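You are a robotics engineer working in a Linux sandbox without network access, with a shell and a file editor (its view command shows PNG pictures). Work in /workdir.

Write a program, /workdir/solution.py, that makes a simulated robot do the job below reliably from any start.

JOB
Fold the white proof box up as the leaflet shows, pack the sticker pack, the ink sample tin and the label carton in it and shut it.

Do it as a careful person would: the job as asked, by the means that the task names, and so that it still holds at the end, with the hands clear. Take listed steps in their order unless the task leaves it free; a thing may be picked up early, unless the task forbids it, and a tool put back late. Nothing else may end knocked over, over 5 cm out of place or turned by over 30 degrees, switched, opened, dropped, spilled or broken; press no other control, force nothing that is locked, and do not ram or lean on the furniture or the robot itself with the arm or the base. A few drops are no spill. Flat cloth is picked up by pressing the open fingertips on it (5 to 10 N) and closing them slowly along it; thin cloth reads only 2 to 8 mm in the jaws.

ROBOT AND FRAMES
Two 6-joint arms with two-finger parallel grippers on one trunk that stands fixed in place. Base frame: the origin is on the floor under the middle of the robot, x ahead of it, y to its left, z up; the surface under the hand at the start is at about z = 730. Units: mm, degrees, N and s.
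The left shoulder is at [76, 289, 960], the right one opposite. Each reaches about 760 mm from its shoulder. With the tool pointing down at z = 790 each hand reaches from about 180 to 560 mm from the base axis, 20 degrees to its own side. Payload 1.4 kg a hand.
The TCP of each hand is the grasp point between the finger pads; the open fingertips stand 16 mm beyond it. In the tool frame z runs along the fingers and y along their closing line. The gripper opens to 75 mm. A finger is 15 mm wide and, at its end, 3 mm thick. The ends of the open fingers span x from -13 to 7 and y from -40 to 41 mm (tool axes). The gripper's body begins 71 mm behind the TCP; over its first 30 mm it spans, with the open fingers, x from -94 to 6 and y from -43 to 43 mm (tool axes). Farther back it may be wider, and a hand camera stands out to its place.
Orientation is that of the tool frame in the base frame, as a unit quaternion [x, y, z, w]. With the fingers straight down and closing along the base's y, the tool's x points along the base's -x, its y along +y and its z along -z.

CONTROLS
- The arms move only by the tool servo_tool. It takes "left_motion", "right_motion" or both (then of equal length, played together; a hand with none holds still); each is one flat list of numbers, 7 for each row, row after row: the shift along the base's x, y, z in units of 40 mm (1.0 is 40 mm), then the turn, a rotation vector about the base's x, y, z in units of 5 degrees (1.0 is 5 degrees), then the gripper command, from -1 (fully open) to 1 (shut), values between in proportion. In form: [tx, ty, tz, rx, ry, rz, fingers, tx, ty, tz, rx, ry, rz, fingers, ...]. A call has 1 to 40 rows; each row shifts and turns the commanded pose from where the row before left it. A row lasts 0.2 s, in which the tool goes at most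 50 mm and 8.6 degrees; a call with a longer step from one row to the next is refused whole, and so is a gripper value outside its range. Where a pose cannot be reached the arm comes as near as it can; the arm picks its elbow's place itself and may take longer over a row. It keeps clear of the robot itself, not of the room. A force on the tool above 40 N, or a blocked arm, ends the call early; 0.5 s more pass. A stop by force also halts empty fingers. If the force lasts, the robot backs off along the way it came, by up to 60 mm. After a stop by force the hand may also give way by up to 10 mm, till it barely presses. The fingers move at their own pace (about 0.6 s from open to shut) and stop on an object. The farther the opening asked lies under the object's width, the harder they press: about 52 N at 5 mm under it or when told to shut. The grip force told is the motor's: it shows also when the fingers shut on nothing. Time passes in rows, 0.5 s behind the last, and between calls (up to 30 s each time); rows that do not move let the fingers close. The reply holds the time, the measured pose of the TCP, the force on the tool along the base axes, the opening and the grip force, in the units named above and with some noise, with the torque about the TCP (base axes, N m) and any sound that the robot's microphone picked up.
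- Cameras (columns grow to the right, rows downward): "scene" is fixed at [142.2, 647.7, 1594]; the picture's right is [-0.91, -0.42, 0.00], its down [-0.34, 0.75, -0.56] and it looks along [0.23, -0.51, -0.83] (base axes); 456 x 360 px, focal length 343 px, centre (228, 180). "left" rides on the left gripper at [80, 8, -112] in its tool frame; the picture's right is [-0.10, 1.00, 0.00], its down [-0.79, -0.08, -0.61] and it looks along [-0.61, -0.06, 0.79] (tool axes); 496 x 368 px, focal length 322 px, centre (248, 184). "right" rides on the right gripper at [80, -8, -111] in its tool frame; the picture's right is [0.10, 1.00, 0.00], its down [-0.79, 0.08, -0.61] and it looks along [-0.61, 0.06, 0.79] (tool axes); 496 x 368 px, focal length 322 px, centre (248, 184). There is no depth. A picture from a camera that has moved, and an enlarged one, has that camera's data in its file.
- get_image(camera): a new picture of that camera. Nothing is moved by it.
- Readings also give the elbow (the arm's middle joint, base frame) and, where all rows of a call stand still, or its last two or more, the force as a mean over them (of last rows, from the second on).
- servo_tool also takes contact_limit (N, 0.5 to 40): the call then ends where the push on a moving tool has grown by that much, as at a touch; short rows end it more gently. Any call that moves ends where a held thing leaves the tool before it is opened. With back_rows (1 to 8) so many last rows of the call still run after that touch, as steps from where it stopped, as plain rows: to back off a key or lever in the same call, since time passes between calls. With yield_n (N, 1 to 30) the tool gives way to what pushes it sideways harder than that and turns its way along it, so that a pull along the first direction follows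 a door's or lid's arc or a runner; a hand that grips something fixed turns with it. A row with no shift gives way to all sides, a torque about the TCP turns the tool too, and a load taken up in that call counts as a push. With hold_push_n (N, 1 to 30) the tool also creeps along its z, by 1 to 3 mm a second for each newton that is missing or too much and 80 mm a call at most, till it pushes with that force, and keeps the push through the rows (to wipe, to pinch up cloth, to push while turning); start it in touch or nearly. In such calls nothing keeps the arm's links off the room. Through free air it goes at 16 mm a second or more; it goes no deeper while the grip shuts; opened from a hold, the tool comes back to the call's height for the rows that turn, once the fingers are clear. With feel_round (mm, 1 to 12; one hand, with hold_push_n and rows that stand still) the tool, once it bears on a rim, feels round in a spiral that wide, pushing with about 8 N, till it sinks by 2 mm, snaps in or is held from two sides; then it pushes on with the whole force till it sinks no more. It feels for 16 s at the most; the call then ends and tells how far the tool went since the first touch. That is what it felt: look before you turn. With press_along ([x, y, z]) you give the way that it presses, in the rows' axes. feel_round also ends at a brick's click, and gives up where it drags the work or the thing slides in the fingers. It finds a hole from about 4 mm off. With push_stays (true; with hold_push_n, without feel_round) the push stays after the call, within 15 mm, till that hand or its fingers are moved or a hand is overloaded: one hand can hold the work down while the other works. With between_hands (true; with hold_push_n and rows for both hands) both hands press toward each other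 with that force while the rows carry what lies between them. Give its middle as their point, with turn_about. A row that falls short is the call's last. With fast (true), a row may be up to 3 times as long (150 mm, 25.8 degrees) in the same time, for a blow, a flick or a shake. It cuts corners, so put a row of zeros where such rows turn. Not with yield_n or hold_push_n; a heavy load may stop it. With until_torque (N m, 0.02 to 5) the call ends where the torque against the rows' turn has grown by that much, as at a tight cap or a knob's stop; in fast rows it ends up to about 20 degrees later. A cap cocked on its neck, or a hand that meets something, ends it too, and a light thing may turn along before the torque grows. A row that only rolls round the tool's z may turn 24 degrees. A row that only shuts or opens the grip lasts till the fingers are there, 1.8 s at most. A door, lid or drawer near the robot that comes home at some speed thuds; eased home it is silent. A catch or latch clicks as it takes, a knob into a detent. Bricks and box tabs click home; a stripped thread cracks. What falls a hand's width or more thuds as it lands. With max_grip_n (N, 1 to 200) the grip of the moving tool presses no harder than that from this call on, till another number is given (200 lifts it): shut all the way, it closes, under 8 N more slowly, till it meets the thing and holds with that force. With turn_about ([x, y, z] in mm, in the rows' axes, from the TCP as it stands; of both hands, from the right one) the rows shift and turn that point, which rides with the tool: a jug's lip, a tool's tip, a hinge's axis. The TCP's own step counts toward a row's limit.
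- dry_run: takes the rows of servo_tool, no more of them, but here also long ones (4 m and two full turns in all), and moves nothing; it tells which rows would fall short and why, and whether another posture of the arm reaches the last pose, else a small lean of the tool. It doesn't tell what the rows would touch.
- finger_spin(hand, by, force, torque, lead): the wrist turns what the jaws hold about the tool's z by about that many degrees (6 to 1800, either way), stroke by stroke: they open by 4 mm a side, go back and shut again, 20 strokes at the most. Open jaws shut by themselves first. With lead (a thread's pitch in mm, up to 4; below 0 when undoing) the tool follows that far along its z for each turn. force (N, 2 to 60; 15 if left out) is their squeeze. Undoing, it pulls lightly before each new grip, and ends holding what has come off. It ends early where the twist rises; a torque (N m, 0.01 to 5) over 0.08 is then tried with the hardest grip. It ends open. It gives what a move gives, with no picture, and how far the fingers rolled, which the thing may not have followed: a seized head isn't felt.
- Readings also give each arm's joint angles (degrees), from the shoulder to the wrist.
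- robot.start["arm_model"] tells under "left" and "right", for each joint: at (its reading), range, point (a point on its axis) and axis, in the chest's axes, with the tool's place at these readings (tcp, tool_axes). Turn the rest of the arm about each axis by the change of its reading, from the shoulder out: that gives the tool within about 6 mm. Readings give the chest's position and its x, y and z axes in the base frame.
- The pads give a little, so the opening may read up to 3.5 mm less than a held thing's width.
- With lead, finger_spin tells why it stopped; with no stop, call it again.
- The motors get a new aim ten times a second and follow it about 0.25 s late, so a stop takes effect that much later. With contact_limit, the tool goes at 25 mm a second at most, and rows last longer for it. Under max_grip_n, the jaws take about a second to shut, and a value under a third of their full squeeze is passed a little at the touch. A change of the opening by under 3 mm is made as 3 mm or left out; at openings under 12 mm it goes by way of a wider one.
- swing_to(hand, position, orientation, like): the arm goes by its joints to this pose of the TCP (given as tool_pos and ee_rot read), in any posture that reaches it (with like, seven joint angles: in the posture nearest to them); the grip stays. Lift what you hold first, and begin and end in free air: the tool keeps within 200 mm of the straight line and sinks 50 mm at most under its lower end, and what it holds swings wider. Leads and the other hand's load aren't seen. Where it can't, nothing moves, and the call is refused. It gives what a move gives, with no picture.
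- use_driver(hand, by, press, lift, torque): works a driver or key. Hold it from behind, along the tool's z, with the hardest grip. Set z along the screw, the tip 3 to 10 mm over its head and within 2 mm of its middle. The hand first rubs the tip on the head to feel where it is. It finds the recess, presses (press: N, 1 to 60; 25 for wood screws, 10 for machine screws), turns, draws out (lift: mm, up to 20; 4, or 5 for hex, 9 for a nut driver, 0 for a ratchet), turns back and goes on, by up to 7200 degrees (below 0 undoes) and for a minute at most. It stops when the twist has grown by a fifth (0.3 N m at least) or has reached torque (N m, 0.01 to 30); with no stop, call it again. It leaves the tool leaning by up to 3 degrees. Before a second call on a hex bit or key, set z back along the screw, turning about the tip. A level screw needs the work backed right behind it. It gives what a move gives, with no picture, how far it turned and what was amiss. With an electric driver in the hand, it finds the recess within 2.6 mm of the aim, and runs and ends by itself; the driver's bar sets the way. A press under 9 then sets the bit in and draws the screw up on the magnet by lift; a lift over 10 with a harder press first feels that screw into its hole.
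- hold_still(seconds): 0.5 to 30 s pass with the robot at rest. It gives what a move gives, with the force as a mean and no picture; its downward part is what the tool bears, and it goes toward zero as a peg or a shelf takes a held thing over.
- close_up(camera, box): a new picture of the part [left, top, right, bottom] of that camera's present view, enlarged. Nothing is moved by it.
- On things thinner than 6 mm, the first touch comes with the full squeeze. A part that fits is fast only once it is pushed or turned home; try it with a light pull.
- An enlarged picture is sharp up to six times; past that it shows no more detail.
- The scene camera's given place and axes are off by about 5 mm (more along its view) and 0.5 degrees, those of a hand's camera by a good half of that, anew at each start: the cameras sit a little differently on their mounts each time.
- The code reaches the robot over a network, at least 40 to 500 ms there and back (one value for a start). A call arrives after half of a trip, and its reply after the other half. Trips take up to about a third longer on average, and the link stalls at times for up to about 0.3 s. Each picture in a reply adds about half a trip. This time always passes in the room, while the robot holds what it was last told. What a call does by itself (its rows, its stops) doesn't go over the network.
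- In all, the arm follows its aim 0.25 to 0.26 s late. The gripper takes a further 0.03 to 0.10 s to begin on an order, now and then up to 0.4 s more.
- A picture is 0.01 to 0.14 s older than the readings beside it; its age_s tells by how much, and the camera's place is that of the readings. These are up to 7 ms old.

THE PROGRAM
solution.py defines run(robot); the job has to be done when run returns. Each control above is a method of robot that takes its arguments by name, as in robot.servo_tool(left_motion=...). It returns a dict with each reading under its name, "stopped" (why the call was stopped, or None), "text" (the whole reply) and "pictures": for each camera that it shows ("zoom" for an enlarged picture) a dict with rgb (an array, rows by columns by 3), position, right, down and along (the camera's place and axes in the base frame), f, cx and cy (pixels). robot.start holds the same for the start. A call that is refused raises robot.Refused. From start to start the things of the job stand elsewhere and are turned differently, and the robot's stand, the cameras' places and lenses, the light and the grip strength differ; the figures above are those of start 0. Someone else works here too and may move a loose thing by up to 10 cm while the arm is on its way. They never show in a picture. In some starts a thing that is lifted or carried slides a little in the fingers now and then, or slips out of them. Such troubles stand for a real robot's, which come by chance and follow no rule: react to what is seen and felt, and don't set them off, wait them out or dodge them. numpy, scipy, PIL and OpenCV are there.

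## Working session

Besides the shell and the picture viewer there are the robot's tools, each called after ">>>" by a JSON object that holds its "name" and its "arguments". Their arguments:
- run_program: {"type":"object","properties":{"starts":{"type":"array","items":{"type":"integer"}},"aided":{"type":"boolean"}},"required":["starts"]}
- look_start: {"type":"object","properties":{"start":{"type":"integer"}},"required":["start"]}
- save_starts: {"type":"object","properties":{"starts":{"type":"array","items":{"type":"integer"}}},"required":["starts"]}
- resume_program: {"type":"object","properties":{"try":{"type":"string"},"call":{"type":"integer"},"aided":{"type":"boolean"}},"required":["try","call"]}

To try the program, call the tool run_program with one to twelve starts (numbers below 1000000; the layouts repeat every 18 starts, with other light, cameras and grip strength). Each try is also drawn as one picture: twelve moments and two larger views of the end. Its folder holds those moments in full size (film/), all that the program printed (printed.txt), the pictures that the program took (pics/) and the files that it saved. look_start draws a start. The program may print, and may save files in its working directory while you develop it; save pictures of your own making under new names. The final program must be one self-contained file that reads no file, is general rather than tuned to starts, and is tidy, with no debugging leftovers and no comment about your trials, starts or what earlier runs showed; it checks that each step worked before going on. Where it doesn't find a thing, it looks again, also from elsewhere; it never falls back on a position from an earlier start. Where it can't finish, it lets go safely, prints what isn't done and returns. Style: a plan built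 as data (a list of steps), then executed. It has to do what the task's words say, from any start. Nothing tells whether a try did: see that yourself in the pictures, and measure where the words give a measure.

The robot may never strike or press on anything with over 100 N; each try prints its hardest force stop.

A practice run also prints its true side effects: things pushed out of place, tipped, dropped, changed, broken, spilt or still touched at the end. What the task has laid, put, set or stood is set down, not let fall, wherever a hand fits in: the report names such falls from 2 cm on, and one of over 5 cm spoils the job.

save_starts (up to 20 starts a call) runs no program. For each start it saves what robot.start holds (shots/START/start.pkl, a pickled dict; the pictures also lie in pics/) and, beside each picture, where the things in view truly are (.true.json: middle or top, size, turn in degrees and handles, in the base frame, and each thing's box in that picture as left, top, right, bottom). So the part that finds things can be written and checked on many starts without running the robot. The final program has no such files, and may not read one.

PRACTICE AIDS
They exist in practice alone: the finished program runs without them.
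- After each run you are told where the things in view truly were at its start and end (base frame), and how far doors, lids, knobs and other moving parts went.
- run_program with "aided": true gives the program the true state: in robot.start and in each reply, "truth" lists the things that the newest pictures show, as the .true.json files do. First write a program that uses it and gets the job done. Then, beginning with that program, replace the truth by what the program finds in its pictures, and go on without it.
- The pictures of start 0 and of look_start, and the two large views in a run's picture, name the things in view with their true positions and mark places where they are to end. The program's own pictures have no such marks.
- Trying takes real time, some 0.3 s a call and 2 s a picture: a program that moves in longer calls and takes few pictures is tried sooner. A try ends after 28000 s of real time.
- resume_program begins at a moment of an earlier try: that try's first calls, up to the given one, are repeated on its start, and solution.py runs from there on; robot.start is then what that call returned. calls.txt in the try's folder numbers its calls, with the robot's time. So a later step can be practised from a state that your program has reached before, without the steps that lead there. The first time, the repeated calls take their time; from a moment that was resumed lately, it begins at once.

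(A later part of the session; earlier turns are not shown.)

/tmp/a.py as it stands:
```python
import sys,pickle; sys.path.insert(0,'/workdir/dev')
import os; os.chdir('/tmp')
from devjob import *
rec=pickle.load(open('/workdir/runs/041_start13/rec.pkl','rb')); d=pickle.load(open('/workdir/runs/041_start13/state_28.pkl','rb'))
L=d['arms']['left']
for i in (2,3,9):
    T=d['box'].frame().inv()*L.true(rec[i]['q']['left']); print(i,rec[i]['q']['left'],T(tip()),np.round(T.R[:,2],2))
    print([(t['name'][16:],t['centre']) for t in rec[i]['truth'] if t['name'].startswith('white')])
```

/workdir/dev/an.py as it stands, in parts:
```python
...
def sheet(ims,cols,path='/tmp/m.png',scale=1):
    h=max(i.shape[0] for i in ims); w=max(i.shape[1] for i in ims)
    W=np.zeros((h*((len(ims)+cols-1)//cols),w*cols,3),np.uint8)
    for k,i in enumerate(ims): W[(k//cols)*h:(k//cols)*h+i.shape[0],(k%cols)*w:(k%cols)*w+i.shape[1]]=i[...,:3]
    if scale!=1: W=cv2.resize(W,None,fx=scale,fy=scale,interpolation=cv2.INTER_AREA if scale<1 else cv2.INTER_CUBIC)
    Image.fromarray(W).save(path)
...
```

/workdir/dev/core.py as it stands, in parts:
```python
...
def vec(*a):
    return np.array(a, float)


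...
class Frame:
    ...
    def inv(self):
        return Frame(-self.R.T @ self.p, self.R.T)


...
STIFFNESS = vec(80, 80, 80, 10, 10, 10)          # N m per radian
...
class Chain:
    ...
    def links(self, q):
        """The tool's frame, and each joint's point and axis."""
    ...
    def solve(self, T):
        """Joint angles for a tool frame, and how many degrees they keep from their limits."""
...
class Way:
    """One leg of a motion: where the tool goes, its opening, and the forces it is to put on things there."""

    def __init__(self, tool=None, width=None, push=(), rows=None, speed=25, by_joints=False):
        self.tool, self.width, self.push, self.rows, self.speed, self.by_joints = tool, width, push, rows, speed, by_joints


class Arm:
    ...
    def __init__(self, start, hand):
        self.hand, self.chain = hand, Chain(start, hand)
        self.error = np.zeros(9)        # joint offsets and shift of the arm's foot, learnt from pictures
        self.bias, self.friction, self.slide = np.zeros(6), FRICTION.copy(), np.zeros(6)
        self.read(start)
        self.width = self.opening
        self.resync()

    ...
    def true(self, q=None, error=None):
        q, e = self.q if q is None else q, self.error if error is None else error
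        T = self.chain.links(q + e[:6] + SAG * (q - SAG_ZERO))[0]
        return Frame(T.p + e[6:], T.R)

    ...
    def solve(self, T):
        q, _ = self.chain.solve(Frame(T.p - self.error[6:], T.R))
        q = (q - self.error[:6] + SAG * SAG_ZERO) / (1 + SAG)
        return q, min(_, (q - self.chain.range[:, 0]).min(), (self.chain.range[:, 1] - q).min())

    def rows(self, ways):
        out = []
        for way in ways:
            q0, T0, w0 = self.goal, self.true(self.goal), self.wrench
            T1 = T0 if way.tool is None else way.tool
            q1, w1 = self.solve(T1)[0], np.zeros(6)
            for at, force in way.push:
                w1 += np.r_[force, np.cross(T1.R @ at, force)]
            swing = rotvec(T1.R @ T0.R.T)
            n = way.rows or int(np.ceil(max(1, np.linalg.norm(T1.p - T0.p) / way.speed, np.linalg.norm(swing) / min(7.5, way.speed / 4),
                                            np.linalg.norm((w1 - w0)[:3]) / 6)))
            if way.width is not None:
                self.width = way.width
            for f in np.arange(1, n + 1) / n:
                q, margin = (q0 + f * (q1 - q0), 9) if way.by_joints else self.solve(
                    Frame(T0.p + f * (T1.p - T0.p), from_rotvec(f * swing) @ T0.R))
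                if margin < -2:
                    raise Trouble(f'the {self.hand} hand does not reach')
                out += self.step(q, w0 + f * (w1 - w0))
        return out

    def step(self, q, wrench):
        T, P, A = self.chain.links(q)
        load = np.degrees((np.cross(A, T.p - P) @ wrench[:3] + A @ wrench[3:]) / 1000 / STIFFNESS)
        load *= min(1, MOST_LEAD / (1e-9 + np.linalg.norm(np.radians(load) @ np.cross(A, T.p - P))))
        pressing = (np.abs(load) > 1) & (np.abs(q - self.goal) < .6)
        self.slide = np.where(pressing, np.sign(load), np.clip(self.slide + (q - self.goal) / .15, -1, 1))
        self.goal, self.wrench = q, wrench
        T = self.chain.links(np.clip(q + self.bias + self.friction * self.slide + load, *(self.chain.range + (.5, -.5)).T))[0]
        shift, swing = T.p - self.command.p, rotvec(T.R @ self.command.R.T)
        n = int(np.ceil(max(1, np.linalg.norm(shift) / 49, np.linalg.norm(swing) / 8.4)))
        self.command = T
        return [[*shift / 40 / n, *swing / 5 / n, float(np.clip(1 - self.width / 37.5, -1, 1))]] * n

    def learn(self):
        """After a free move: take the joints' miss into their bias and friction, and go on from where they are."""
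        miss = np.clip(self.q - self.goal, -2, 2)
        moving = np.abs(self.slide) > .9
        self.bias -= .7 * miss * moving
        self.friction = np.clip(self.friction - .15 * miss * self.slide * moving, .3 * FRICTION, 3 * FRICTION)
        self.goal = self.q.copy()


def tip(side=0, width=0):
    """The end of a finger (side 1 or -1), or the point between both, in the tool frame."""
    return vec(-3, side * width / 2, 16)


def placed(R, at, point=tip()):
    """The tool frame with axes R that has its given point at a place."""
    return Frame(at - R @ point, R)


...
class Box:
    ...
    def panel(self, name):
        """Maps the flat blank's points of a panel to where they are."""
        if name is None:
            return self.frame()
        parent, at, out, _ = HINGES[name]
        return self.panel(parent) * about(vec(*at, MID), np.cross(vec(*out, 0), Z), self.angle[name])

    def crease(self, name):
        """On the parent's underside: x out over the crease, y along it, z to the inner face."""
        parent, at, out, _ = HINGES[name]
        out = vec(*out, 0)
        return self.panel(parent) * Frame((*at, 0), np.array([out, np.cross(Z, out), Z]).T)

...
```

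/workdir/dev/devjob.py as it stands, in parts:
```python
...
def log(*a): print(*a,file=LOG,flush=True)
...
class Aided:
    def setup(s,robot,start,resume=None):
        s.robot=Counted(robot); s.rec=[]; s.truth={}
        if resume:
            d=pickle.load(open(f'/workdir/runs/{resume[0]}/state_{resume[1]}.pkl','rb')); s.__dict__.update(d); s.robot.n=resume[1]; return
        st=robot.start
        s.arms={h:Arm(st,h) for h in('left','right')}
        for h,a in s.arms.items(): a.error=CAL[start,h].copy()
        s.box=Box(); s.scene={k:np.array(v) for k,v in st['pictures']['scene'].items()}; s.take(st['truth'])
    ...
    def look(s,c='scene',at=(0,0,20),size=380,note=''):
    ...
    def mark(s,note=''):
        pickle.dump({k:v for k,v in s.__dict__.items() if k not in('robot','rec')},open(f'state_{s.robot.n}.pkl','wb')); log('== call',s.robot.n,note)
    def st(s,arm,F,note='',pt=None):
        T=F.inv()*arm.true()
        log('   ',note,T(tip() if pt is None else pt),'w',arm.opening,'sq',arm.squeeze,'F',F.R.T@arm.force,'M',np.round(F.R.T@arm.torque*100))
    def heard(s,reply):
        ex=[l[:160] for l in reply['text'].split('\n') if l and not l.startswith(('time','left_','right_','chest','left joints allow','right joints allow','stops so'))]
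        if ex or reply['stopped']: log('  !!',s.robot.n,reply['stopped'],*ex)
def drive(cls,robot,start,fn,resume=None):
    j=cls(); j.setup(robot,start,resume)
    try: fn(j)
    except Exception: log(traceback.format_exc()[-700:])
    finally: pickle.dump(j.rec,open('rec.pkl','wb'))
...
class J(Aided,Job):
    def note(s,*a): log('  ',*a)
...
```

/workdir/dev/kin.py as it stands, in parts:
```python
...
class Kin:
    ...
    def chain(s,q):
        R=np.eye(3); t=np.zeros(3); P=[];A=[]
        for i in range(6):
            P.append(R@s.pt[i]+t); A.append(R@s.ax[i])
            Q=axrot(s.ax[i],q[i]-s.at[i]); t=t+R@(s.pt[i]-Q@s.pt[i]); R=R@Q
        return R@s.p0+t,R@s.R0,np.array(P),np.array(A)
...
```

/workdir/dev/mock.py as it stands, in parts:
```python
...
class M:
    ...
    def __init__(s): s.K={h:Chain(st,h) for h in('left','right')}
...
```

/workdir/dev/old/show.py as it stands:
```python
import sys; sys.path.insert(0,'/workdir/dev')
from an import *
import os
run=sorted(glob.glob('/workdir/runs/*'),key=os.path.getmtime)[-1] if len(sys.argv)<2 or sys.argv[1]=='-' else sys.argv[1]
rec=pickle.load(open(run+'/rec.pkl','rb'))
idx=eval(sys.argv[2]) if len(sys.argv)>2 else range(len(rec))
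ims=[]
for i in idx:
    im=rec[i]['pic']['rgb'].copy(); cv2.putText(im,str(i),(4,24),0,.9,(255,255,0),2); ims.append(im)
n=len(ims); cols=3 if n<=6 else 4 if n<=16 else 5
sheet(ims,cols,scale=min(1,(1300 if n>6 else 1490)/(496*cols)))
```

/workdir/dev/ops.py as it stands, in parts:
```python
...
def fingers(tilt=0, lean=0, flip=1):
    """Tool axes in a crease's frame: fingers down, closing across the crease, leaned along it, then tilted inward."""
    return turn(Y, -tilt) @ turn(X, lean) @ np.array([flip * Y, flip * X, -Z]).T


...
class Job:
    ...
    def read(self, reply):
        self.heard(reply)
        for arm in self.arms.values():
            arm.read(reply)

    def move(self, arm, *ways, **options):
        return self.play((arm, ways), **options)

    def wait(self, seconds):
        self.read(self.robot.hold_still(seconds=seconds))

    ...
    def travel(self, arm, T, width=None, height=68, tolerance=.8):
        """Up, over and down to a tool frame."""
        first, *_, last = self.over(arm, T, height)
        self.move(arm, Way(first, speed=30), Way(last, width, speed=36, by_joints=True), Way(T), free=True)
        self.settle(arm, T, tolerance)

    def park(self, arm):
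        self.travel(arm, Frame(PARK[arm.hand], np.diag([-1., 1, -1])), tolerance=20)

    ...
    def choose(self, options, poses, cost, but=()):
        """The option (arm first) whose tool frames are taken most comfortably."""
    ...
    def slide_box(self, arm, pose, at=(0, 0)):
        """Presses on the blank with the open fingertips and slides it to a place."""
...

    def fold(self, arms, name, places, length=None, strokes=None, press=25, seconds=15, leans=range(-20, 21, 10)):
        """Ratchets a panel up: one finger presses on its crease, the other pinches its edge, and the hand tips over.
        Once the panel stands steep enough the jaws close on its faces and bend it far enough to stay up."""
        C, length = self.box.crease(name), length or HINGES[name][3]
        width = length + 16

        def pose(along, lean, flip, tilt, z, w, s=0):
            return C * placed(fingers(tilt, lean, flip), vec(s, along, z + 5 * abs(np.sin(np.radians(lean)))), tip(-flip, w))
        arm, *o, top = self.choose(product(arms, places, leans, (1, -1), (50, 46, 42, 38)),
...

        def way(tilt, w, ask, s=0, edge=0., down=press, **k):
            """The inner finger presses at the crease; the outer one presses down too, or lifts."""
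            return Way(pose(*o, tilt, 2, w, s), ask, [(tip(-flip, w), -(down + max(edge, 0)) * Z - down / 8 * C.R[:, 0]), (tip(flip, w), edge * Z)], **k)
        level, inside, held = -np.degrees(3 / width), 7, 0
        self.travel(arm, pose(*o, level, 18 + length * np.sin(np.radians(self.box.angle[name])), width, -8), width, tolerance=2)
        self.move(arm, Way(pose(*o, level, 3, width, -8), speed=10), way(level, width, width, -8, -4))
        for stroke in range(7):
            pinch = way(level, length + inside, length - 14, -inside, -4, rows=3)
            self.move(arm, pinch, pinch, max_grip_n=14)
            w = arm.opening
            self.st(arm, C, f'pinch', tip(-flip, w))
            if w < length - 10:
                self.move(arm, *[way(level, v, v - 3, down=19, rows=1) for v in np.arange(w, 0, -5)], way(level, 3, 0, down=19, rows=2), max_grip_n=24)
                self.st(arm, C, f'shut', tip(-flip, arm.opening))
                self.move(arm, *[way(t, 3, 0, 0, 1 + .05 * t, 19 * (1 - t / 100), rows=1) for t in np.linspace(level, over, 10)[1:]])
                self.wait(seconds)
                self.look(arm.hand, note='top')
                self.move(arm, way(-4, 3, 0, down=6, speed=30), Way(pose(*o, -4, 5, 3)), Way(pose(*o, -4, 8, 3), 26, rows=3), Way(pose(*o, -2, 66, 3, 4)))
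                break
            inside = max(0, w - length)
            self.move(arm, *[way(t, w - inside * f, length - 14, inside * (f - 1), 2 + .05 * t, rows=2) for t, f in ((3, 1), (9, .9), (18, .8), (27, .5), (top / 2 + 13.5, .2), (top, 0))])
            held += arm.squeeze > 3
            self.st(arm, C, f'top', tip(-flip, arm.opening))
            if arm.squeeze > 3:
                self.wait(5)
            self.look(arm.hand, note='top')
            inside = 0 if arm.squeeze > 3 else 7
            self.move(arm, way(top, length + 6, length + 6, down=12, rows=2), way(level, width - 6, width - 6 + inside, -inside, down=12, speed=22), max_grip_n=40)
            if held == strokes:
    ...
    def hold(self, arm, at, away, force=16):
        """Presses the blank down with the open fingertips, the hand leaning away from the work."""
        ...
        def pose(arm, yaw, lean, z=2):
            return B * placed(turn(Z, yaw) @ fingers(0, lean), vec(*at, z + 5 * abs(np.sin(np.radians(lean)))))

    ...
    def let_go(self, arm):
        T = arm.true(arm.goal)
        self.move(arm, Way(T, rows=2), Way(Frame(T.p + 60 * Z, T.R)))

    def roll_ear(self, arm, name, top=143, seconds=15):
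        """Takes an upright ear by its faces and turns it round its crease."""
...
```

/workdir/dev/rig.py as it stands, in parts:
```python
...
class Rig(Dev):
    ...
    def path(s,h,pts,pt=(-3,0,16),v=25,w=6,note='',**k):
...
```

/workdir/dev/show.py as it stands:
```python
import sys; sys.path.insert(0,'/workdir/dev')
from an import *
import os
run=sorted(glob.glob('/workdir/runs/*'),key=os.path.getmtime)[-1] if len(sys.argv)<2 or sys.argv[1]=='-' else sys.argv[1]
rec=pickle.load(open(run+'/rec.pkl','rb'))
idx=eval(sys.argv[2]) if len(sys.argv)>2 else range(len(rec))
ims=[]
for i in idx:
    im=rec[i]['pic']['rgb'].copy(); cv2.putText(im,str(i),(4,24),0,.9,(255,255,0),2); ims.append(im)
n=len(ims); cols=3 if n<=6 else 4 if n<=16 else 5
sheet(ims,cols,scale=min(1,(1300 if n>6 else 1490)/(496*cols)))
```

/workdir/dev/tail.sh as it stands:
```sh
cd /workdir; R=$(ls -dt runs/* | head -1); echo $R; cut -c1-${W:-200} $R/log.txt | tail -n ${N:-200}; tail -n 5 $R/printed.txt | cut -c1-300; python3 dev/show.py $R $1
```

View /tmp/m.png

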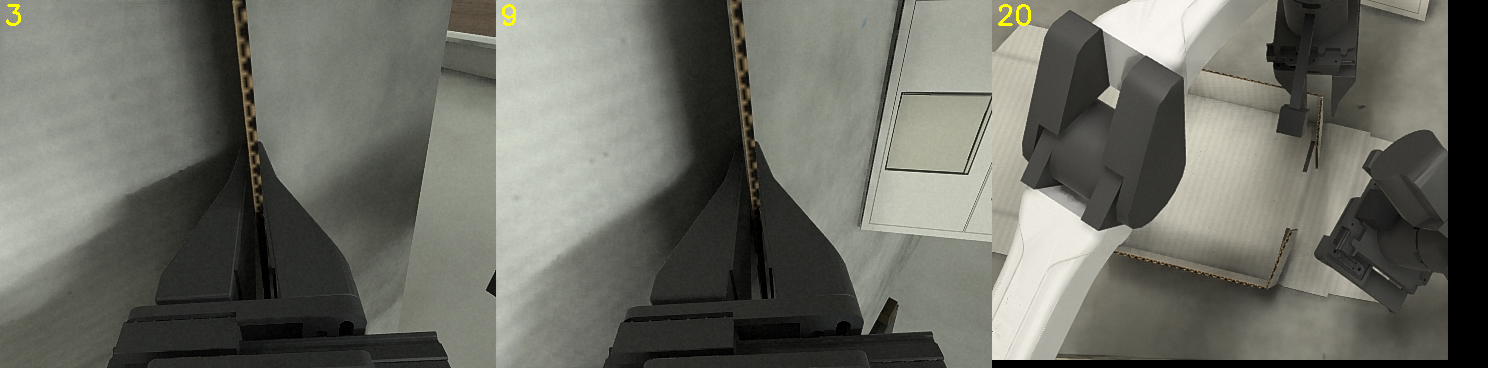

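```bash
cd /workdir; sed -i "s/t\['centre'\]) for/t.get('centre')) for/; s/(2,3,9)/(3,)/" /tmp/a.py; python3 /tmp/a.py
```

```text
3 [16.3 57.6 83.6 71.  85.6 95.7] [-41.8   0.8   0.8] [-0.6  0.  -0.8]
[('', [435.0, 139.0, 731.0]), ('inside', None), ('left side', [357.0, 153.0, 753.0]), ('left back ear', [377.0, 262.0, 753.0]), ('left front ear', [337.0, 42.0, 753.0]), ('back wall', [455.0, 249.0, 732.0]), ('front wall', [415.0, 29.0, 732.0]), ('wall top', [410.0, 1.0, 732.0]), ('inner wall', [405.0, -27.0, 733.0]), ('right side', [550.0, 118.0, 732.0]), ('left lid wing', [370.0, 376.0, 732.0]), ('right back ear', [569.0, 227.0, 732.0]), ('lid', [474.0, 354.0, 732.0])]
```

```bash
cd /workdir; cat >> /tmp/a.py <<'E'
C=Box(379.3,157.5,-9.5).crease('left side')
T=C*placed(fingers(46,0,1),vec(0,0,2),tip(-1,3)); q,m=L.solve(T); print('goal',q,m)
Tq,P,A=L.chain.links(q); F=vec(0,0,-10.3)-1.3*C.R[:,0]; w=np.r_[F,np.cross(T.R@tip(),F)]
load=np.degrees((np.cross(A,Tq.p-P)@w[:3]+A@w[3:])/1000/STIFFNESS); print('load',load, 'actual-goal',rec[3]['q']['left']-q, L.bias, L.friction)
E
python3 /tmp/a.py | tail -2
```

```text
goal [16.3 60.4 87.8 76.8 84.2 95.3] 10.807245363725656
load [ -0.1   1.5  -0.3 -11.7   2.3   1.9] actual-goal [-0.  -2.8 -4.2 -5.8  1.4  0.4] [-0.  -0.1 -0.3  0.   0.2 -0.1] [0.2 0.6 0.3 0.5 0.2 0.1]
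```

```bash
cd /workdir; python3 - <<'E'
s=open('dev/ops.py').read()
s=s.replace('''                self.wait(seconds)
                self.look(arm.hand, note='top')
                self.move(arm, way(-4, 3''','''                self.st(arm, C, 'rolled'); self.note('cmd-q', arm.chain.solve(arm.command)[0] - arm.q, 'goal-q', arm.goal - arm.q)
                self.wait(seconds)
                self.st(arm, C, 'waited'); self.note('cmd-q', arm.chain.solve(arm.command)[0] - arm.q, 'goal-q', arm.goal - arm.q)
                self.look(arm.hand, note='top'); self.look()
                self.move(arm, way(-4, 3''')
s=s.replace("-9 * Z","-14 * Z").replace("+ 4.5 *","+ 6 *")
open('dev/ops.py','w').write(s)
E
cat > solution.py <<'E'
import sys
sys.path.insert(0,'/workdir/dev')
from devjob import *
def run(robot): drive(J,robot,13,go,('041_start13',6))
def go(j):
    L,R=j.arms['left'],j.arms['right']
    j.slide_box(L,(385,220,-5)); j.mark()
    j.fold([L],'left side',(-40,-20,0,20,40)); j.mark()
E
python3 dev/mock.py 13 | grep -v dry | tail -3
```

```text
   choose 10.5 left (0, 0, 1, 46)
== call 43 
```

>>> {"name": "resume_program", "arguments": {"try": "041_start13", "call": 6, "aided": true}}

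```text
start 13: the program ran to its end; ended at 83 s after 26 calls; force stops 0; side effects: none; picture: runs/042_start13/film.png
truly, at the start (base frame, mm): white proof box middle [362.0, 59.0, 731.0], turned -11.0 degrees; sticker pack middle [306.0, -268.0, 749.0], turned -82.0 degrees; white proof box inside top [362.0, 61.0, 733.0], turned -11.0 degrees; ink sample tin middle [394.0, -265.0, 753.0], turned -85.0 degrees; label carton middle [483.0, -249.0, 752.0], turned -89.0 degrees; white proof box left side middle [247.0, 81.0, 731.0], turned to 0.0 degrees (shut 90.0, open 0.0); proofs board middle [398.0, -260.0, 737.0], turned -85.0 degrees; white proof box left front ear middle [226.0, -29.0, 731.0], turned to -0.0 degrees (shut 90.0, open 0.0); white proof box front wall middle [340.0, -51.0, 731.0], turned to -0.0 degrees (shut 90.0, open 0.0); white proof box inner wall middle [330.0, -106.0, 731.0], turned to -0.0 degrees (shut 90.0, open 0.0); white proof box wall top middle [335.0, -79.0, 731.0], turned to -0.0 degrees (shut 90.0, open 0.0); white proof box left back ear middle [269.0, 190.0, 731.0], turned to 0.0 degrees (shut 90.0, open 0.0); white proof box back wall middle [383.0, 169.0, 731.0], turned to -0.0 degrees (shut 90.0, open 0.0); white proof box right side middle [476.0, 37.0, 731.0], turned to 0.0 degrees (shut 90.0, open 0.0); white proof box right front ear middle [455.0, -74.0, 731.0], turned to -0.0 degrees (shut 90.0, open 0.0); white proof box right back ear middle [497.0, 146.0, 731.0], turned to 0.0 degrees (shut 90.0, open 0.0)
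truly, at the end (base frame, mm): white proof box middle [386.0, 205.0, 732.0], turned -8.0 degrees; sticker pack middle [306.0, -268.0, 749.0], turned -82.0 degrees; white proof box inside top [386.0, 207.0, 733.0], turned -8.0 degrees; ink sample tin middle [394.0, -265.0, 753.0], turned -85.0 degrees; label carton middle [483.0, -249.0, 752.0], turned -89.0 degrees; white proof box left side middle [287.0, 219.0, 755.0], turned to 70.4 degrees (shut 90.0, open 0.0); white proof box left back ear middle [303.0, 329.0, 755.0], turned to 0.1 degrees (shut 90.0, open 0.0); white proof box left front ear middle [271.0, 108.0, 755.0], turned to 0.1 degrees (shut 90.0, open 0.0); white proof box back wall middle [402.0, 316.0, 732.0], turned to -0.0 degrees (shut 90.0, open 0.0); white proof box front wall middle [370.0, 94.0, 732.0], turned to 0.1 degrees (shut 90.0, open 0.0); white proof box wall top middle [366.0, 66.0, 732.0], turned to -0.0 degrees (shut 90.0, open 0.0); white proof box inner wall middle [363.0, 39.0, 732.0], turned to -0.1 degrees (shut 90.0, open 0.0); white proof box right side middle [502.0, 189.0, 732.0], turned to 0.8 degrees (shut 90.0, open 0.0); white proof box left lid wing middle [312.0, 439.0, 732.0], turned to 0.1 degrees (shut 90.0, open 0.0); white proof box lid middle [417.0, 421.0, 731.0], turned to 0.0 degrees (shut 90.0, open 0.0); white proof box right back ear middle [517.0, 299.0, 732.0], turned to 0.7 degrees (shut 90.0, open 0.0)
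truly, parts that move: white proof box left side turns from 90 (shut) to 0 (open) degrees: 0 at the start, 0 to 119.8 on the way, 70.4 at the end; white proof box left front ear turns from 90 (shut) to 0 (open) degrees: -0 at the start, -0 to 0.1 on the way, 0.1 at the end; white proof box front wall turns from 90 (shut) to 0 (open) degrees: -0 at the start, -0 to 0.8 on the way, 0.1 at the end; white proof box inner wall turns from 90 (shut) to 0 (open) degrees: -0 at the start, -0.1 to -0 on the way, -0.1 at the end; white proof box wall top turns from 90 (shut) to 0 (open) degrees: -0 at the start, -0 to -0 on the way, -0 at the end; white proof box left back ear turns from 90 (shut) to 0 (open) degrees: 0 at the start, 0 to 0.1 on the way, 0.1 at the end; white proof box back wall turns from 90 (shut) to 0 (open) degrees: -0 at the start, -0 to 0.1 on the way, -0 at the end; white proof box right side turns from 90 (shut) to 0 (open) degrees: 0 at the start, 0 to 1.2 on the way, 0.8 at the end
```

```bash
cd /workdir; W=220 sh dev/tail.sh | grep -v -e zoom -e "dry every"
```

```text
runs/042_start13
   choose 12 left (0, 0)
    slid [-5.9 -0.4 -0.9] w 74.9 sq 0.0 F [-1.1 -5.9 13.5] M [-14. -51. -16.]
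  pic0 slid [384.3 206.6  -8.6] z 732.0 tilt 0 
== call 11 
   choose 11.7 left (0, 0, 1, 46)
    pinch [ 2.2 -4.1 -3.4] w 53.4 sq 13.7 F [ 3.  -0.3 24. ] M [13. 62. -4.]
    top [ 0.2 -3.9 -0.1] w 45.8 sq 9.6 F [ 6.8 -1.3 17.6] M [ 5. 18.  3.]
  pic1 top [385.  206.9  -8.7] z 731.0 tilt 0 LS=49
    pinch [ 8.7 -4.8 -3.1] w 44.5 sq 15.2 F [ 3.1 -0.5 25.1] M [ 3. 54. -2.]
    top [ 1.8 -3.5 -0.4] w 43.5 sq 10.5 F [ 2.8 -1.4 20.2] M [ 5. 27.  9.]
  pic2 top [382.6 207.6  -8.3] z 731.0 tilt 0 LS=69
    pinch [11.  -5.6 -3.2] w 34.9 sq 2.8 F [ 1.6 -1.7 27. ] M [ 3. 56.  9.]
    shut [ 6.1 -5.1 -1. ] w 2.6 sq 23.7 F [ 1.5 -1.3 23. ] M [-8.  7.  1.]
    rolled [-46.4  -0.6   2.5] w 11.8 sq 28.5 F [ 1.6 -1.2 21.3] M [-36. 220.  10.]
   cmd-q [ 0.2  5.8  1.5 -5.7  1.5  2.6] goal-q [-0.2  3.6  2.4  5.7 -0.4  0.2]
    waited [-49.6  -0.2  -0. ] w 2.9 sq 23.3 F [-4.4  0.  19.5] M [-12.  66. -21.]
   cmd-q [ 0.3  5.5  1.8 -5.1  1.8  2.5] goal-q [-0.1  3.3  2.7  6.3 -0.1  0.1]
  pic3 top [436.1 194.7  -8.7] z 731.0 tilt 0 LS=120 RS=1 FW=1 RFE=1 RBE=1
  pic4  [436.1 194.7  -8.7] z 731.0 tilt 0 LS=120 RS=1 FW=1 RFE=1 RBE=1
  pic5 done [386.2 205.2  -8.1] z 732.0 tilt 0 LS=70 RS=1 RFE=1? RBE=1
== call 32 
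```

```bash
cd /workdir; python3 - <<'E'
import sys; sys.path.insert(0,'dev')
from an import *
r=pickle.load(open('runs/042_start13/rec.pkl','rb')); r2=pickle.load(open('runs/040_start13/rec.pkl','rb'))
a=r[4]['pic']['rgb']; b=r2[9]['pic']['rgb'][:200,:250]
sheet([cv2.resize(a,None,fx=1.7,fy=1.7,interpolation=cv2.INTER_CUBIC),cv2.resize(b,None,fx=3,fy=3,interpolation=cv2.INTER_CUBIC)],2)
E
```

```text
(no output)
```

View /tmp/m.png

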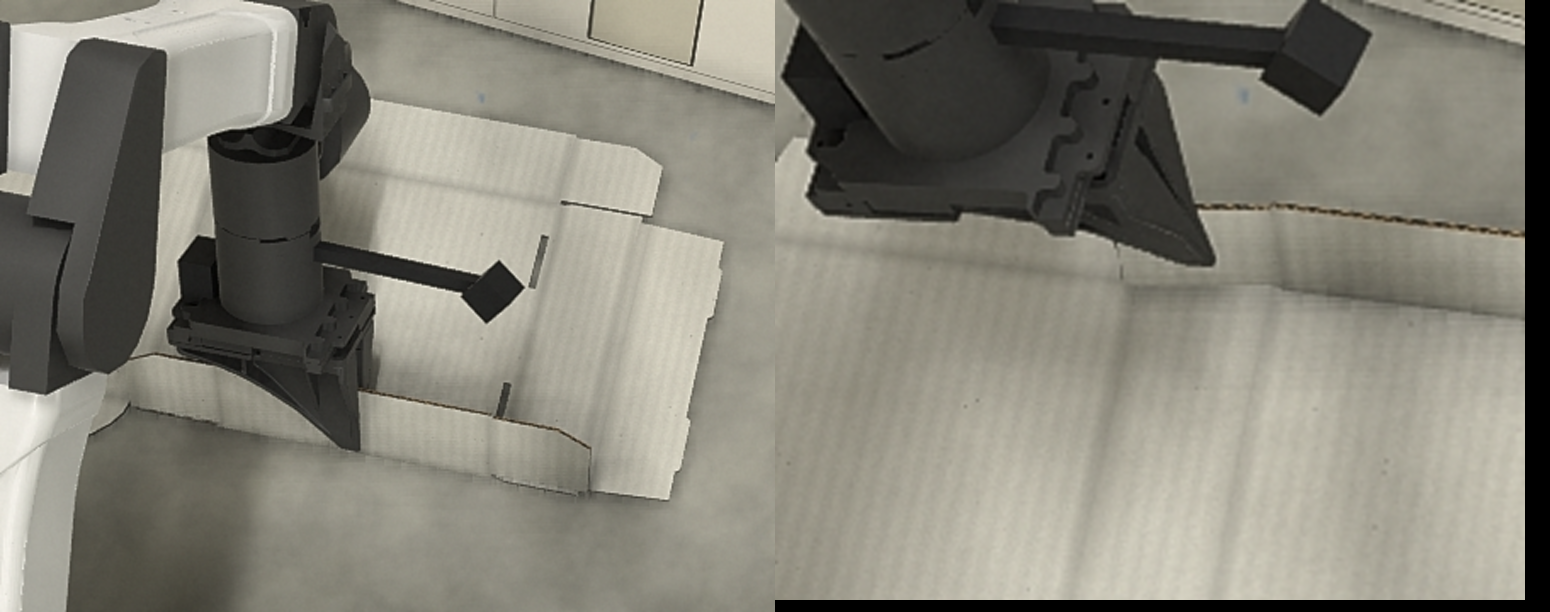

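```bash
cd /workdir; python3 - <<'E'
s=open('dev/core.py').read()
s=s.replace("def __init__(self, tool=None, width=None, push=(), rows=None, speed=25, by_joints=False):\n        self.tool,","def __init__(self, tool=None, width=None, push=(), twist=(0, 0, 0), rows=None, speed=25, by_joints=False):\n        self.twist = 1000 * np.array(twist, float)\n        self.tool,")
s=s.replace("q1, w1 = self.solve(T1)[0], np.zeros(6)","q1, w1 = self.solve(T1)[0], np.r_[0, 0, 0, way.twist]")
open('dev/core.py','w').write(s)
s=open('dev/ops.py').read()
a=s.index("                self.move(arm, *[way(t, 3, 0, 0, 1 + .05"); b=s.index("                break\n            inside = max")
s=s[:a]+'''                self.move(arm, way(level, 3, 0, down=4, rows=3))
                for t in np.linspace(0, top, 6)[1:]:
                    self.move(arm, way(t, 3, 0, down=4, twist=-(.3 + .005 * t) * C.R[:, 1], rows=3))
                    self.st(arm, C, f'rolled {t:.0f} {np.degrees(np.arcsin(arm.true().R[:, 2] @ C.R[:, 0])):.0f}')
                self.wait(seconds)
                self.st(arm, C, 'waited')
                self.look(arm.hand, note='top')
                self.move(arm, way(-4, 3, 0, down=3, speed=30), Way(pose(*o, -4, 5, 3)), Way(pose(*o, -4, 8, 3), 26, rows=3), Way(pose(*o, -2, 66, 3, 4)))
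'''+s[b:]
open('dev/ops.py','w').write(s)
E
cat > solution.py <<'E'
import sys
sys.path.insert(0,'/workdir/dev')
from devjob import *
def run(robot): drive(J,robot,13,go,('042_start13',11))
def go(j):
    L,R=j.arms['left'],j.arms['right']
    j.fold([L],'left side',(-40,-20,0,20,40)); j.mark()
    j.fold([L],'right side',(-40,-20,0,20,40)); j.mark()
E
python3 dev/mock.py 13 | grep -v dry | tail -3
```

```text
   choose 12 left (0, 0, 1, 50)
== call 75 
```

>>> {"name": "resume_program", "arguments": {"try": "042_start13", "call": 11, "aided": true}}

```text
start 13: the program ran to its end; ended at 179 s after 61 calls; force stops 3, the hardest at 40 N; side effects: none; picture: runs/043_start13/film.png
truly, at the start (base frame, mm): white proof box middle [362.0, 59.0, 731.0], turned -11.0 degrees; sticker pack middle [306.0, -268.0, 749.0], turned -82.0 degrees; white proof box inside top [362.0, 61.0, 733.0], turned -11.0 degrees; ink sample tin middle [394.0, -265.0, 753.0], turned -85.0 degrees; label carton middle [483.0, -249.0, 752.0], turned -89.0 degrees; white proof box left side middle [247.0, 81.0, 731.0], turned to 0.0 degrees (shut 90.0, open 0.0); proofs board middle [398.0, -260.0, 737.0], turned -85.0 degrees; white proof box left front ear middle [226.0, -29.0, 731.0], turned to -0.0 degrees (shut 90.0, open 0.0); white proof box front wall middle [340.0, -51.0, 731.0], turned to -0.0 degrees (shut 90.0, open 0.0); white proof box inner wall middle [330.0, -106.0, 731.0], turned to -0.0 degrees (shut 90.0, open 0.0); white proof box wall top middle [335.0, -79.0, 731.0], turned to -0.0 degrees (shut 90.0, open 0.0); white proof box left back ear middle [269.0, 190.0, 731.0], turned to 0.0 degrees (shut 90.0, open 0.0); white proof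 box back wall middle [383.0, 169.0, 731.0], turned to -0.0 degrees (shut 90.0, open 0.0); white proof box right side middle [476.0, 37.0, 731.0], turned to 0.0 degrees (shut 90.0, open 0.0); white proof box right front ear middle [455.0, -74.0, 731.0], turned to -0.0 degrees (shut 90.0, open 0.0); white proof box right back ear middle [497.0, 146.0, 731.0], turned to 0.0 degrees (shut 90.0, open 0.0)
truly, at the end (base frame, mm): white proof box middle [399.0, 202.0, 732.0], turned -9.0 degrees; sticker pack middle [306.0, -268.0, 749.0], turned -82.0 degrees; white proof box inside top [399.0, 203.0, 733.0], turned -9.0 degrees; ink sample tin middle [394.0, -265.0, 753.0], turned -85.0 degrees; label carton middle [483.0, -249.0, 752.0], turned -89.0 degrees; white proof box right side middle [494.0, 187.0, 756.0], turned to 80.2 degrees (shut 90.0, open 0.0); white proof box right back ear middle [511.0, 297.0, 756.0], turned to -1.3 degrees (shut 90.0, open 0.0); white proof box right front ear middle [477.0, 76.0, 756.0], turned to -1.3 degrees (shut 90.0, open 0.0); white proof box front wall middle [382.0, 91.0, 732.0], turned to 0.0 degrees (shut 90.0, open 0.0); white proof box back wall middle [416.0, 312.0, 732.0], turned to -0.0 degrees (shut 90.0, open 0.0); white proof box wall top middle [378.0, 63.0, 732.0], turned to -0.1 degrees (shut 90.0, open 0.0); white proof box left side middle [301.0, 217.0, 755.0], turned to 71.6 degrees (shut 90.0, open 0.0); white proof box inner wall middle [374.0, 36.0, 732.0], turned to -0.0 degrees (shut 90.0, open 0.0); white proof box left front ear middle [284.0, 105.0, 755.0], turned to 0.1 degrees (shut 90.0, open 0.0); box leaflet middle [733.0, 126.0, 863.0], turned -105.0 degrees; white proof box lid middle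 [432.0, 418.0, 731.0], turned to 0.0 degrees (shut 90.0, open 0.0)
truly, parts that move: white proof box left side turns from 90 (shut) to 0 (open) degrees: 0 at the start, 0 to 123.5 on the way, 71.6 at the end; white proof box left front ear turns from 90 (shut) to 0 (open) degrees: -0 at the start, -0 to 0.1 on the way, 0.1 at the end; white proof box front wall turns from 90 (shut) to 0 (open) degrees: -0 at the start, -0 to 0.6 on the way, 0 at the end; white proof box inner wall turns from 90 (shut) to 0 (open) degrees: -0 at the start, -0 to -0 on the way, -0 at the end; white proof box wall top turns from 90 (shut) to 0 (open) degrees: -0 at the start, -0.1 to -0 on the way, -0.1 at the end; white proof box left back ear turns from 90 (shut) to 0 (open) degrees: 0 at the start, 0 to 0.1 on the way, 0.1 at the end; white proof box back wall turns from 90 (shut) to 0 (open) degrees: -0 at the start, -0 to 1.2 on the way, -0 at the end; white proof box right side turns from 90 (shut) to 0 (open) degrees: 0 at the start, 0 to 135.4 on the way, 80.2 at the end
```

```bash
cd /workdir; W=160 sh dev/tail.sh | grep -v -e zoom -e "dry every"
```

```text
runs/043_start13
   choose 11.7 left (0, 0, 1, 46)
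    pinch [ 3.3 -5.6 -3.5] w 52.8 sq 14.4 F [ 2.5 -0.1 25.4] M [10. 65.  2.]
    top [ 0.7 -5.  -0.1] w 45.8 sq 14.6 F [ 5.3 -0.  19.7] M [-17.  25.  11.]
  pic0 top [384.3 206.9  -8.7] z 731.0 tilt 0 LS=48
    pinch [ 9.  -5.7 -3.7] w 44.5 sq 14.5 F [ 2.3  0.3 25.4] M [ 5. 57. -3.]
    top [ 2.  -4.3 -0.3] w 43.5 sq 9.6 F [ 5.7 -1.3 19.8] M [ 7. 19.  8.]
  pic1 top [382.9 207.8  -8.4] z 731.0 tilt 0 LS=69
  !! 25 stopped in row 3 (left hand): the force on the tool passed its limit at 40 N (the readings are from after the stop); the commanded pose is now the measu
    pinch [ 5.7 -4.4 -0.3] w 52.5 sq 0.0 F [1.2 0.7 0.7] M [2. 2. 0.]
  !! 26 stopped in row 8 (left hand): the force on the tool passed its limit at 40 N (the readings are from after the stop); the commanded pose is now the measu
    top [ 8.3 -2.3  2.7] w 34.6 sq 2.0 F [-1.4 -0.4  0.2] M [ 7.  6. -5.]
  pic2 top [380.4 207.1  -8.4] z 732.0 tilt 0 LS=61
    pinch [ 7.9 -4.5 -4.5] w 37.1 sq 2.1 F [ 4.2 -1.6 32.1] M [ 3. 73. -5.]
    shut [ 3.8 -4.1 -1.6] w 2.6 sq 26.7 F [ 2.6 -0.9 27.2] M [-5.  6.  1.]
    rolled 9 10 [ 5.8 -2.3  0.3] w 2.6 sq 25.5 F [ 2.7 -1.6 10. ] M [50. 49. -2.]
    rolled 18 16 [-7.2 -0.8  0.9] w 2.9 sq 27.1 F [ 3.1 -0.8  8.2] M [ 34. 103.   7.]
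    rolled 28 22 [-24.5  -0.9   1.6] w 3.5 sq 24.5 F [ 2.2 -1.   9. ] M [  9. 120.   5.]
    rolled 37 31 [-23.8  -0.4   3.4] w 7.0 sq 26.6 F [ 2.2 -0.6 10.1] M [ 11. 150.  14.]
    rolled 46 40 [-23.2  -0.2   6.1] w 10.9 sq 27.2 F [ 0.3 -0.6 10.7] M [ 11. 180.   8.]
    waited [-26.4   0.1   3. ] w 4.2 sq 22.7 F [-2.4 -1.5 11.6] M [ 17. 118.   7.]
  pic3 top [412.6 197.8  -8.9] z 731.0 tilt 0 LS=124 RS=1
  pic4 done [394.  201.   -8.2] z 732.0 tilt 0 LS=72 RS=1
== call 40 
   choose 12 left (0, 0, 1, 50)
  !! 46 stopped in row 5 (left hand): the force on the tool passed its limit at 40 N (the readings are from after the stop); the commanded pose is now the measu
    pinch [-12.4  -3.8  -5.6] w 55.0 sq 13.0 F [ 5.2 -1.  24. ] M [ 5. 65. 14.]
    top [-20.3  -1.9  -5.2] w 32.6 sq 0.2 F [ 3.5 -0.5  7.9] M [-1. -6.  3.]
  pic5 top [384.6 204.4  -9.1] z 732.0 tilt 0 LS=72 RS=8
    pinch [-16.5  -1.1  -5.3] w 51.5 sq 12.8 F [ 2.4 -0.8 22.7] M [-12.  19.  -1.]
    top [-15.6  -1.7  -5.1] w 44.8 sq 9.4 F [4.1 0.3 9.8] M [ 2. 19.  2.]
  pic6 top [384.9 204.2  -9.1] z 731.0 tilt 0 LS=72 RS=56
    pinch [-11.8  -0.9  -5.6] w 42.6 sq 13.8 F [ 3.2 -0.2 22.9] M [-6. 35.  1.]
    top [-12.6  -1.3  -2.8] w 36.8 sq 7.7 F [ 1.4 -0.6 12. ] M [-9. 22.  1.]
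  pic7 top [388.3 203.4  -8.9] z 731.0 tilt 0 LS=72 RS=84
    pinch [-10.   -2.1  -5.4] w 34.2 sq 1.0 F [ 4.9 -1.  23.3] M [-9. 53. -2.]
    shut [-9.8 -3.2 -3.7] w 2.6 sq 27.3 F [ 4.3 -0.8 17.4] M [-9.  8.  1.]
    rolled 10 9 [-7.  -1.   0.9] w 2.6 sq 25.7 F [ 0.4 -0.9  1.2] M [-2. 37.  7.]
    rolled 20 19 [-6.7 -1.   8.5] w 2.9 sq 25.7 F [ 2.6 -0.2  4.4] M [ 1. 91.  8.]
    rolled 30 29 [-7.3 -1.  12. ] w 5.4 sq 26.4 F [ 2.2 -0.9  8. ] M [ -6. 152.  23.]
    rolled 40 39 [-5.2  0.3  9.4] w 10.9 sq 26.6 F [ 0.9 -2.4 11.3] M [ 16. 198.  40.]
    rolled 50 49 [-10.6   1.7   0.8] w 6.7 sq 21.4 F [ 0.3 -1.9  6.8] M [ 18. 132.  24.]
    waited [-11.1   2.    0.7] w 3.5 sq 23.3 F [-0.  -1.9  8. ] M [ 18. 132.  38.]
  pic8 top [389. 208. -10.] z 733.0 tilt 1 LS=72 RS=135 RFE=-2
  pic9 done [399.1 201.9  -8.7] z 732.0 tilt 0 LS=72 RS=80 RFE=-1
== call 72 
```

```bash
cd /workdir; python3 - <<'E'
s=open('dev/core.py').read()
s=s.replace("        self.slide = np.zeros(6)\n\n    def true","        self.slide, self.extra = np.zeros(6), np.zeros(6)\n\n    def true")
s=s.replace("np.clip(q + self.bias + self.friction","np.clip(q + self.bias + self.extra + self.friction")
s=s.replace("np.linalg.norm((w1 - w0)[:3]) / 6","np.linalg.norm((w1 - w0)[:3]) / 4")
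s=s.replace('''    def learn(self):''','''    def insist(self, gain=.8):
        """Under a load that is not known well: aim farther by what the joints still miss."""
        most = np.degrees(vec(5, 9, 7, 3, 3, 2) / STIFFNESS)
        self.extra = np.clip(self.extra + gain * (self.goal - self.q), -most, most)

    def learn(self):''')
open('dev/core.py','w').write(s)
s=open('dev/ops.py').read()
s=s.replace("press=25, seconds","press=22, seconds")
a=s.index("                self.move(arm, way(level, 3, 0, down=4, rows=3))"); b=s.index("                self.wait(seconds)\n                self.st(arm, C, 'waited')")
s=s[:a]+'''                stiff = .04 if 'side' in name else .005
                self.move(arm, *[way(t, 3, 0, down=5 + 5.5 * stiff * t, twist=-(.3 + stiff * t) * C.R[:, 1], rows=3) for t in np.linspace(0, top, 6)], max_grip_n=36)
                self.st(arm, C, f'rolled {np.degrees(np.arcsin(arm.true().R[:, 2] @ C.R[:, 0])):.0f}')
'''+s[b:]
s=s.replace('''            self.move(arm, pinch, pinch, max_grip_n=14)
''','''            if self.move(arm, pinch, pinch, max_grip_n=14)['stopped']:
                press -= 2
                continue
''')
s=s.replace("def way(tilt, w, ask, s=0, edge=0., down=press, **k):","def way(tilt, w, ask, s=0, edge=0., down=None, **k):").replace('''            return Way(pose(*o, tilt, 2, w, s), ask, [(tip(-flip''','''            down = down or press
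            return Way(pose(*o, tilt, 2, w, s), ask, [(tip(-flip''')
s+='''
    def roll_front(self, arm, holder):
        """Lifts the front wall with one finger, then folds the inner wall over the ears and squeezes its tabs home."""
        C = self.box.crease('front wall')
        edge = C.inv()(self.box.panel('inner wall')((0, -189.4, 0)))[0]

        def pose(lean, flip, s, z, w, tilt):
            return C * placed(fingers(tilt, lean, flip), vec(s, 0, z + 5 * abs(np.sin(np.radians(lean)))), tip(-flip, w))

        def astride(inner, outer):
            d = vec(2, outer) - inner
            return (*inner, np.linalg.norm(d), np.degrees(np.arctan2(d[1], d[0])))
        arc = [(r * np.cos(np.radians(a)), r * np.sin(np.radians(a)), w, t) for a, r, w, t in
               ((3, edge - 8, 0, -30), (15, edge - 10, 0, -34), (30, 86, 0, -38), (45, 82, 0, -42), (60, 80, 0, -45), (75, 78, 20, -45), (90, 76, 35, -45))]
        over = [astride(*p) for p in (((-28, 72), 40), ((-33.5, 63), 38), ((-35.5, 54), 35), ((-32.5, 41), 29), ((-27, 31), 24), ((-18, 24), 22), ((-8.5, 21), 21))]
        first = (edge + 14, 4, 0, -30)
        o = self.choose(product([arm], range(-30, 31, 10), (1, -1)), lambda a, *o: [pose(*o, *p) for p in (first, arc[4], over[0], over[3])] , lambda a, l, f: .3 * abs(l))[1:]
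        self.note('end', arm.solve(pose(*o, *over[-1]))[1])
        self.travel(arm, pose(*o, *first), 0, tolerance=1.5)
        for p in arc + over:
            if p is over[5]:
                self.let_go(holder)
            self.move(arm, Way(pose(*o, *p), p[2], speed=10), max_grip_n=200)
            arm.insist()
            self.move(arm, Way(None, rows=1))
            self.st(arm, C, f'{p[0]:.0f} {p[1]:.0f} w{p[2]:.0f}', tip(-o[1], arm.opening))
            self.look(arm.hand)
        arm.extra *= 0
        self.move(arm, Way(None, 0, rows=4), max_grip_n=30)
        self.st(arm, C, 'squeezed'); self.look(arm.hand)
        self.move(arm, Way(None, 30, rows=3), Way(pose(*o, -18, 75, 30, 0)))
        self.look(arm.hand); self.look()
'''
open('dev/ops.py','w').write(s)
s=open('dev/devjob.py').read()
s=s.replace("s.robot.n=resume[1]; return","s.robot.n=resume[1]\n            for a in s.arms.values(): a.__dict__.setdefault('extra',np.zeros(6))\n            return")
s=s.replace("log('  !!',s.robot.n,reply['stopped'],*ex)","log('  !!',s.robot.n,*ex)")
open('dev/devjob.py','w').write(s)
E
cat > solution.py <<'E'
import sys
sys.path.insert(0,'/workdir/dev')
from devjob import *
def run(robot): drive(J,robot,13,go,('042_start13',11))
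def go(j):
    L,R=j.arms['left'],j.arms['right']
    j.fold([L],'left side',(-40,-20,0,20,40)); j.mark()
    j.fold([L],'right side',(-40,-20,0,20,40)); j.mark()
    j.fold([L],'inner wall',(-15,0,15),strokes=1); j.mark()
    j.park(L)
    j.hold(R,(0,-110),(0,-20))
    j.roll_ear(L,'left back ear'); j.roll_ear(L,'right back ear'); j.let_go(R); j.mark()
    j.hold(R,(50,-128),(10,-20)); j.roll_ear(L,'left front ear'); j.let_go(R); j.park(L)
    j.hold(R,(-50,-128),(-10,-20)); j.roll_ear(L,'right front ear'); j.let_go(R); j.look(note='scene'); j.mark()
E
python3 dev/mock.py 13 | grep -v dry | tail -22
```

```text
   choose 11.7 left (0, 0, 1, 46)
== call 43 
   choose 12 left (0, 0, 1, 50)
== call 75 
   choose 8.3 left (-15, 0, -1, 50)
== call 107 
   choose 12 right (180, -40)
   choose 12 left (-1, 0, 83)
   choose 12 left (-1, 0, 83)
== call 130 
   choose 12 right (210, -40)
   choose 3.1 left (1, 0, 78)
   choose 12 right (165, -40)
   choose 8.5 left (1, 10, 87)
== call 158 
```

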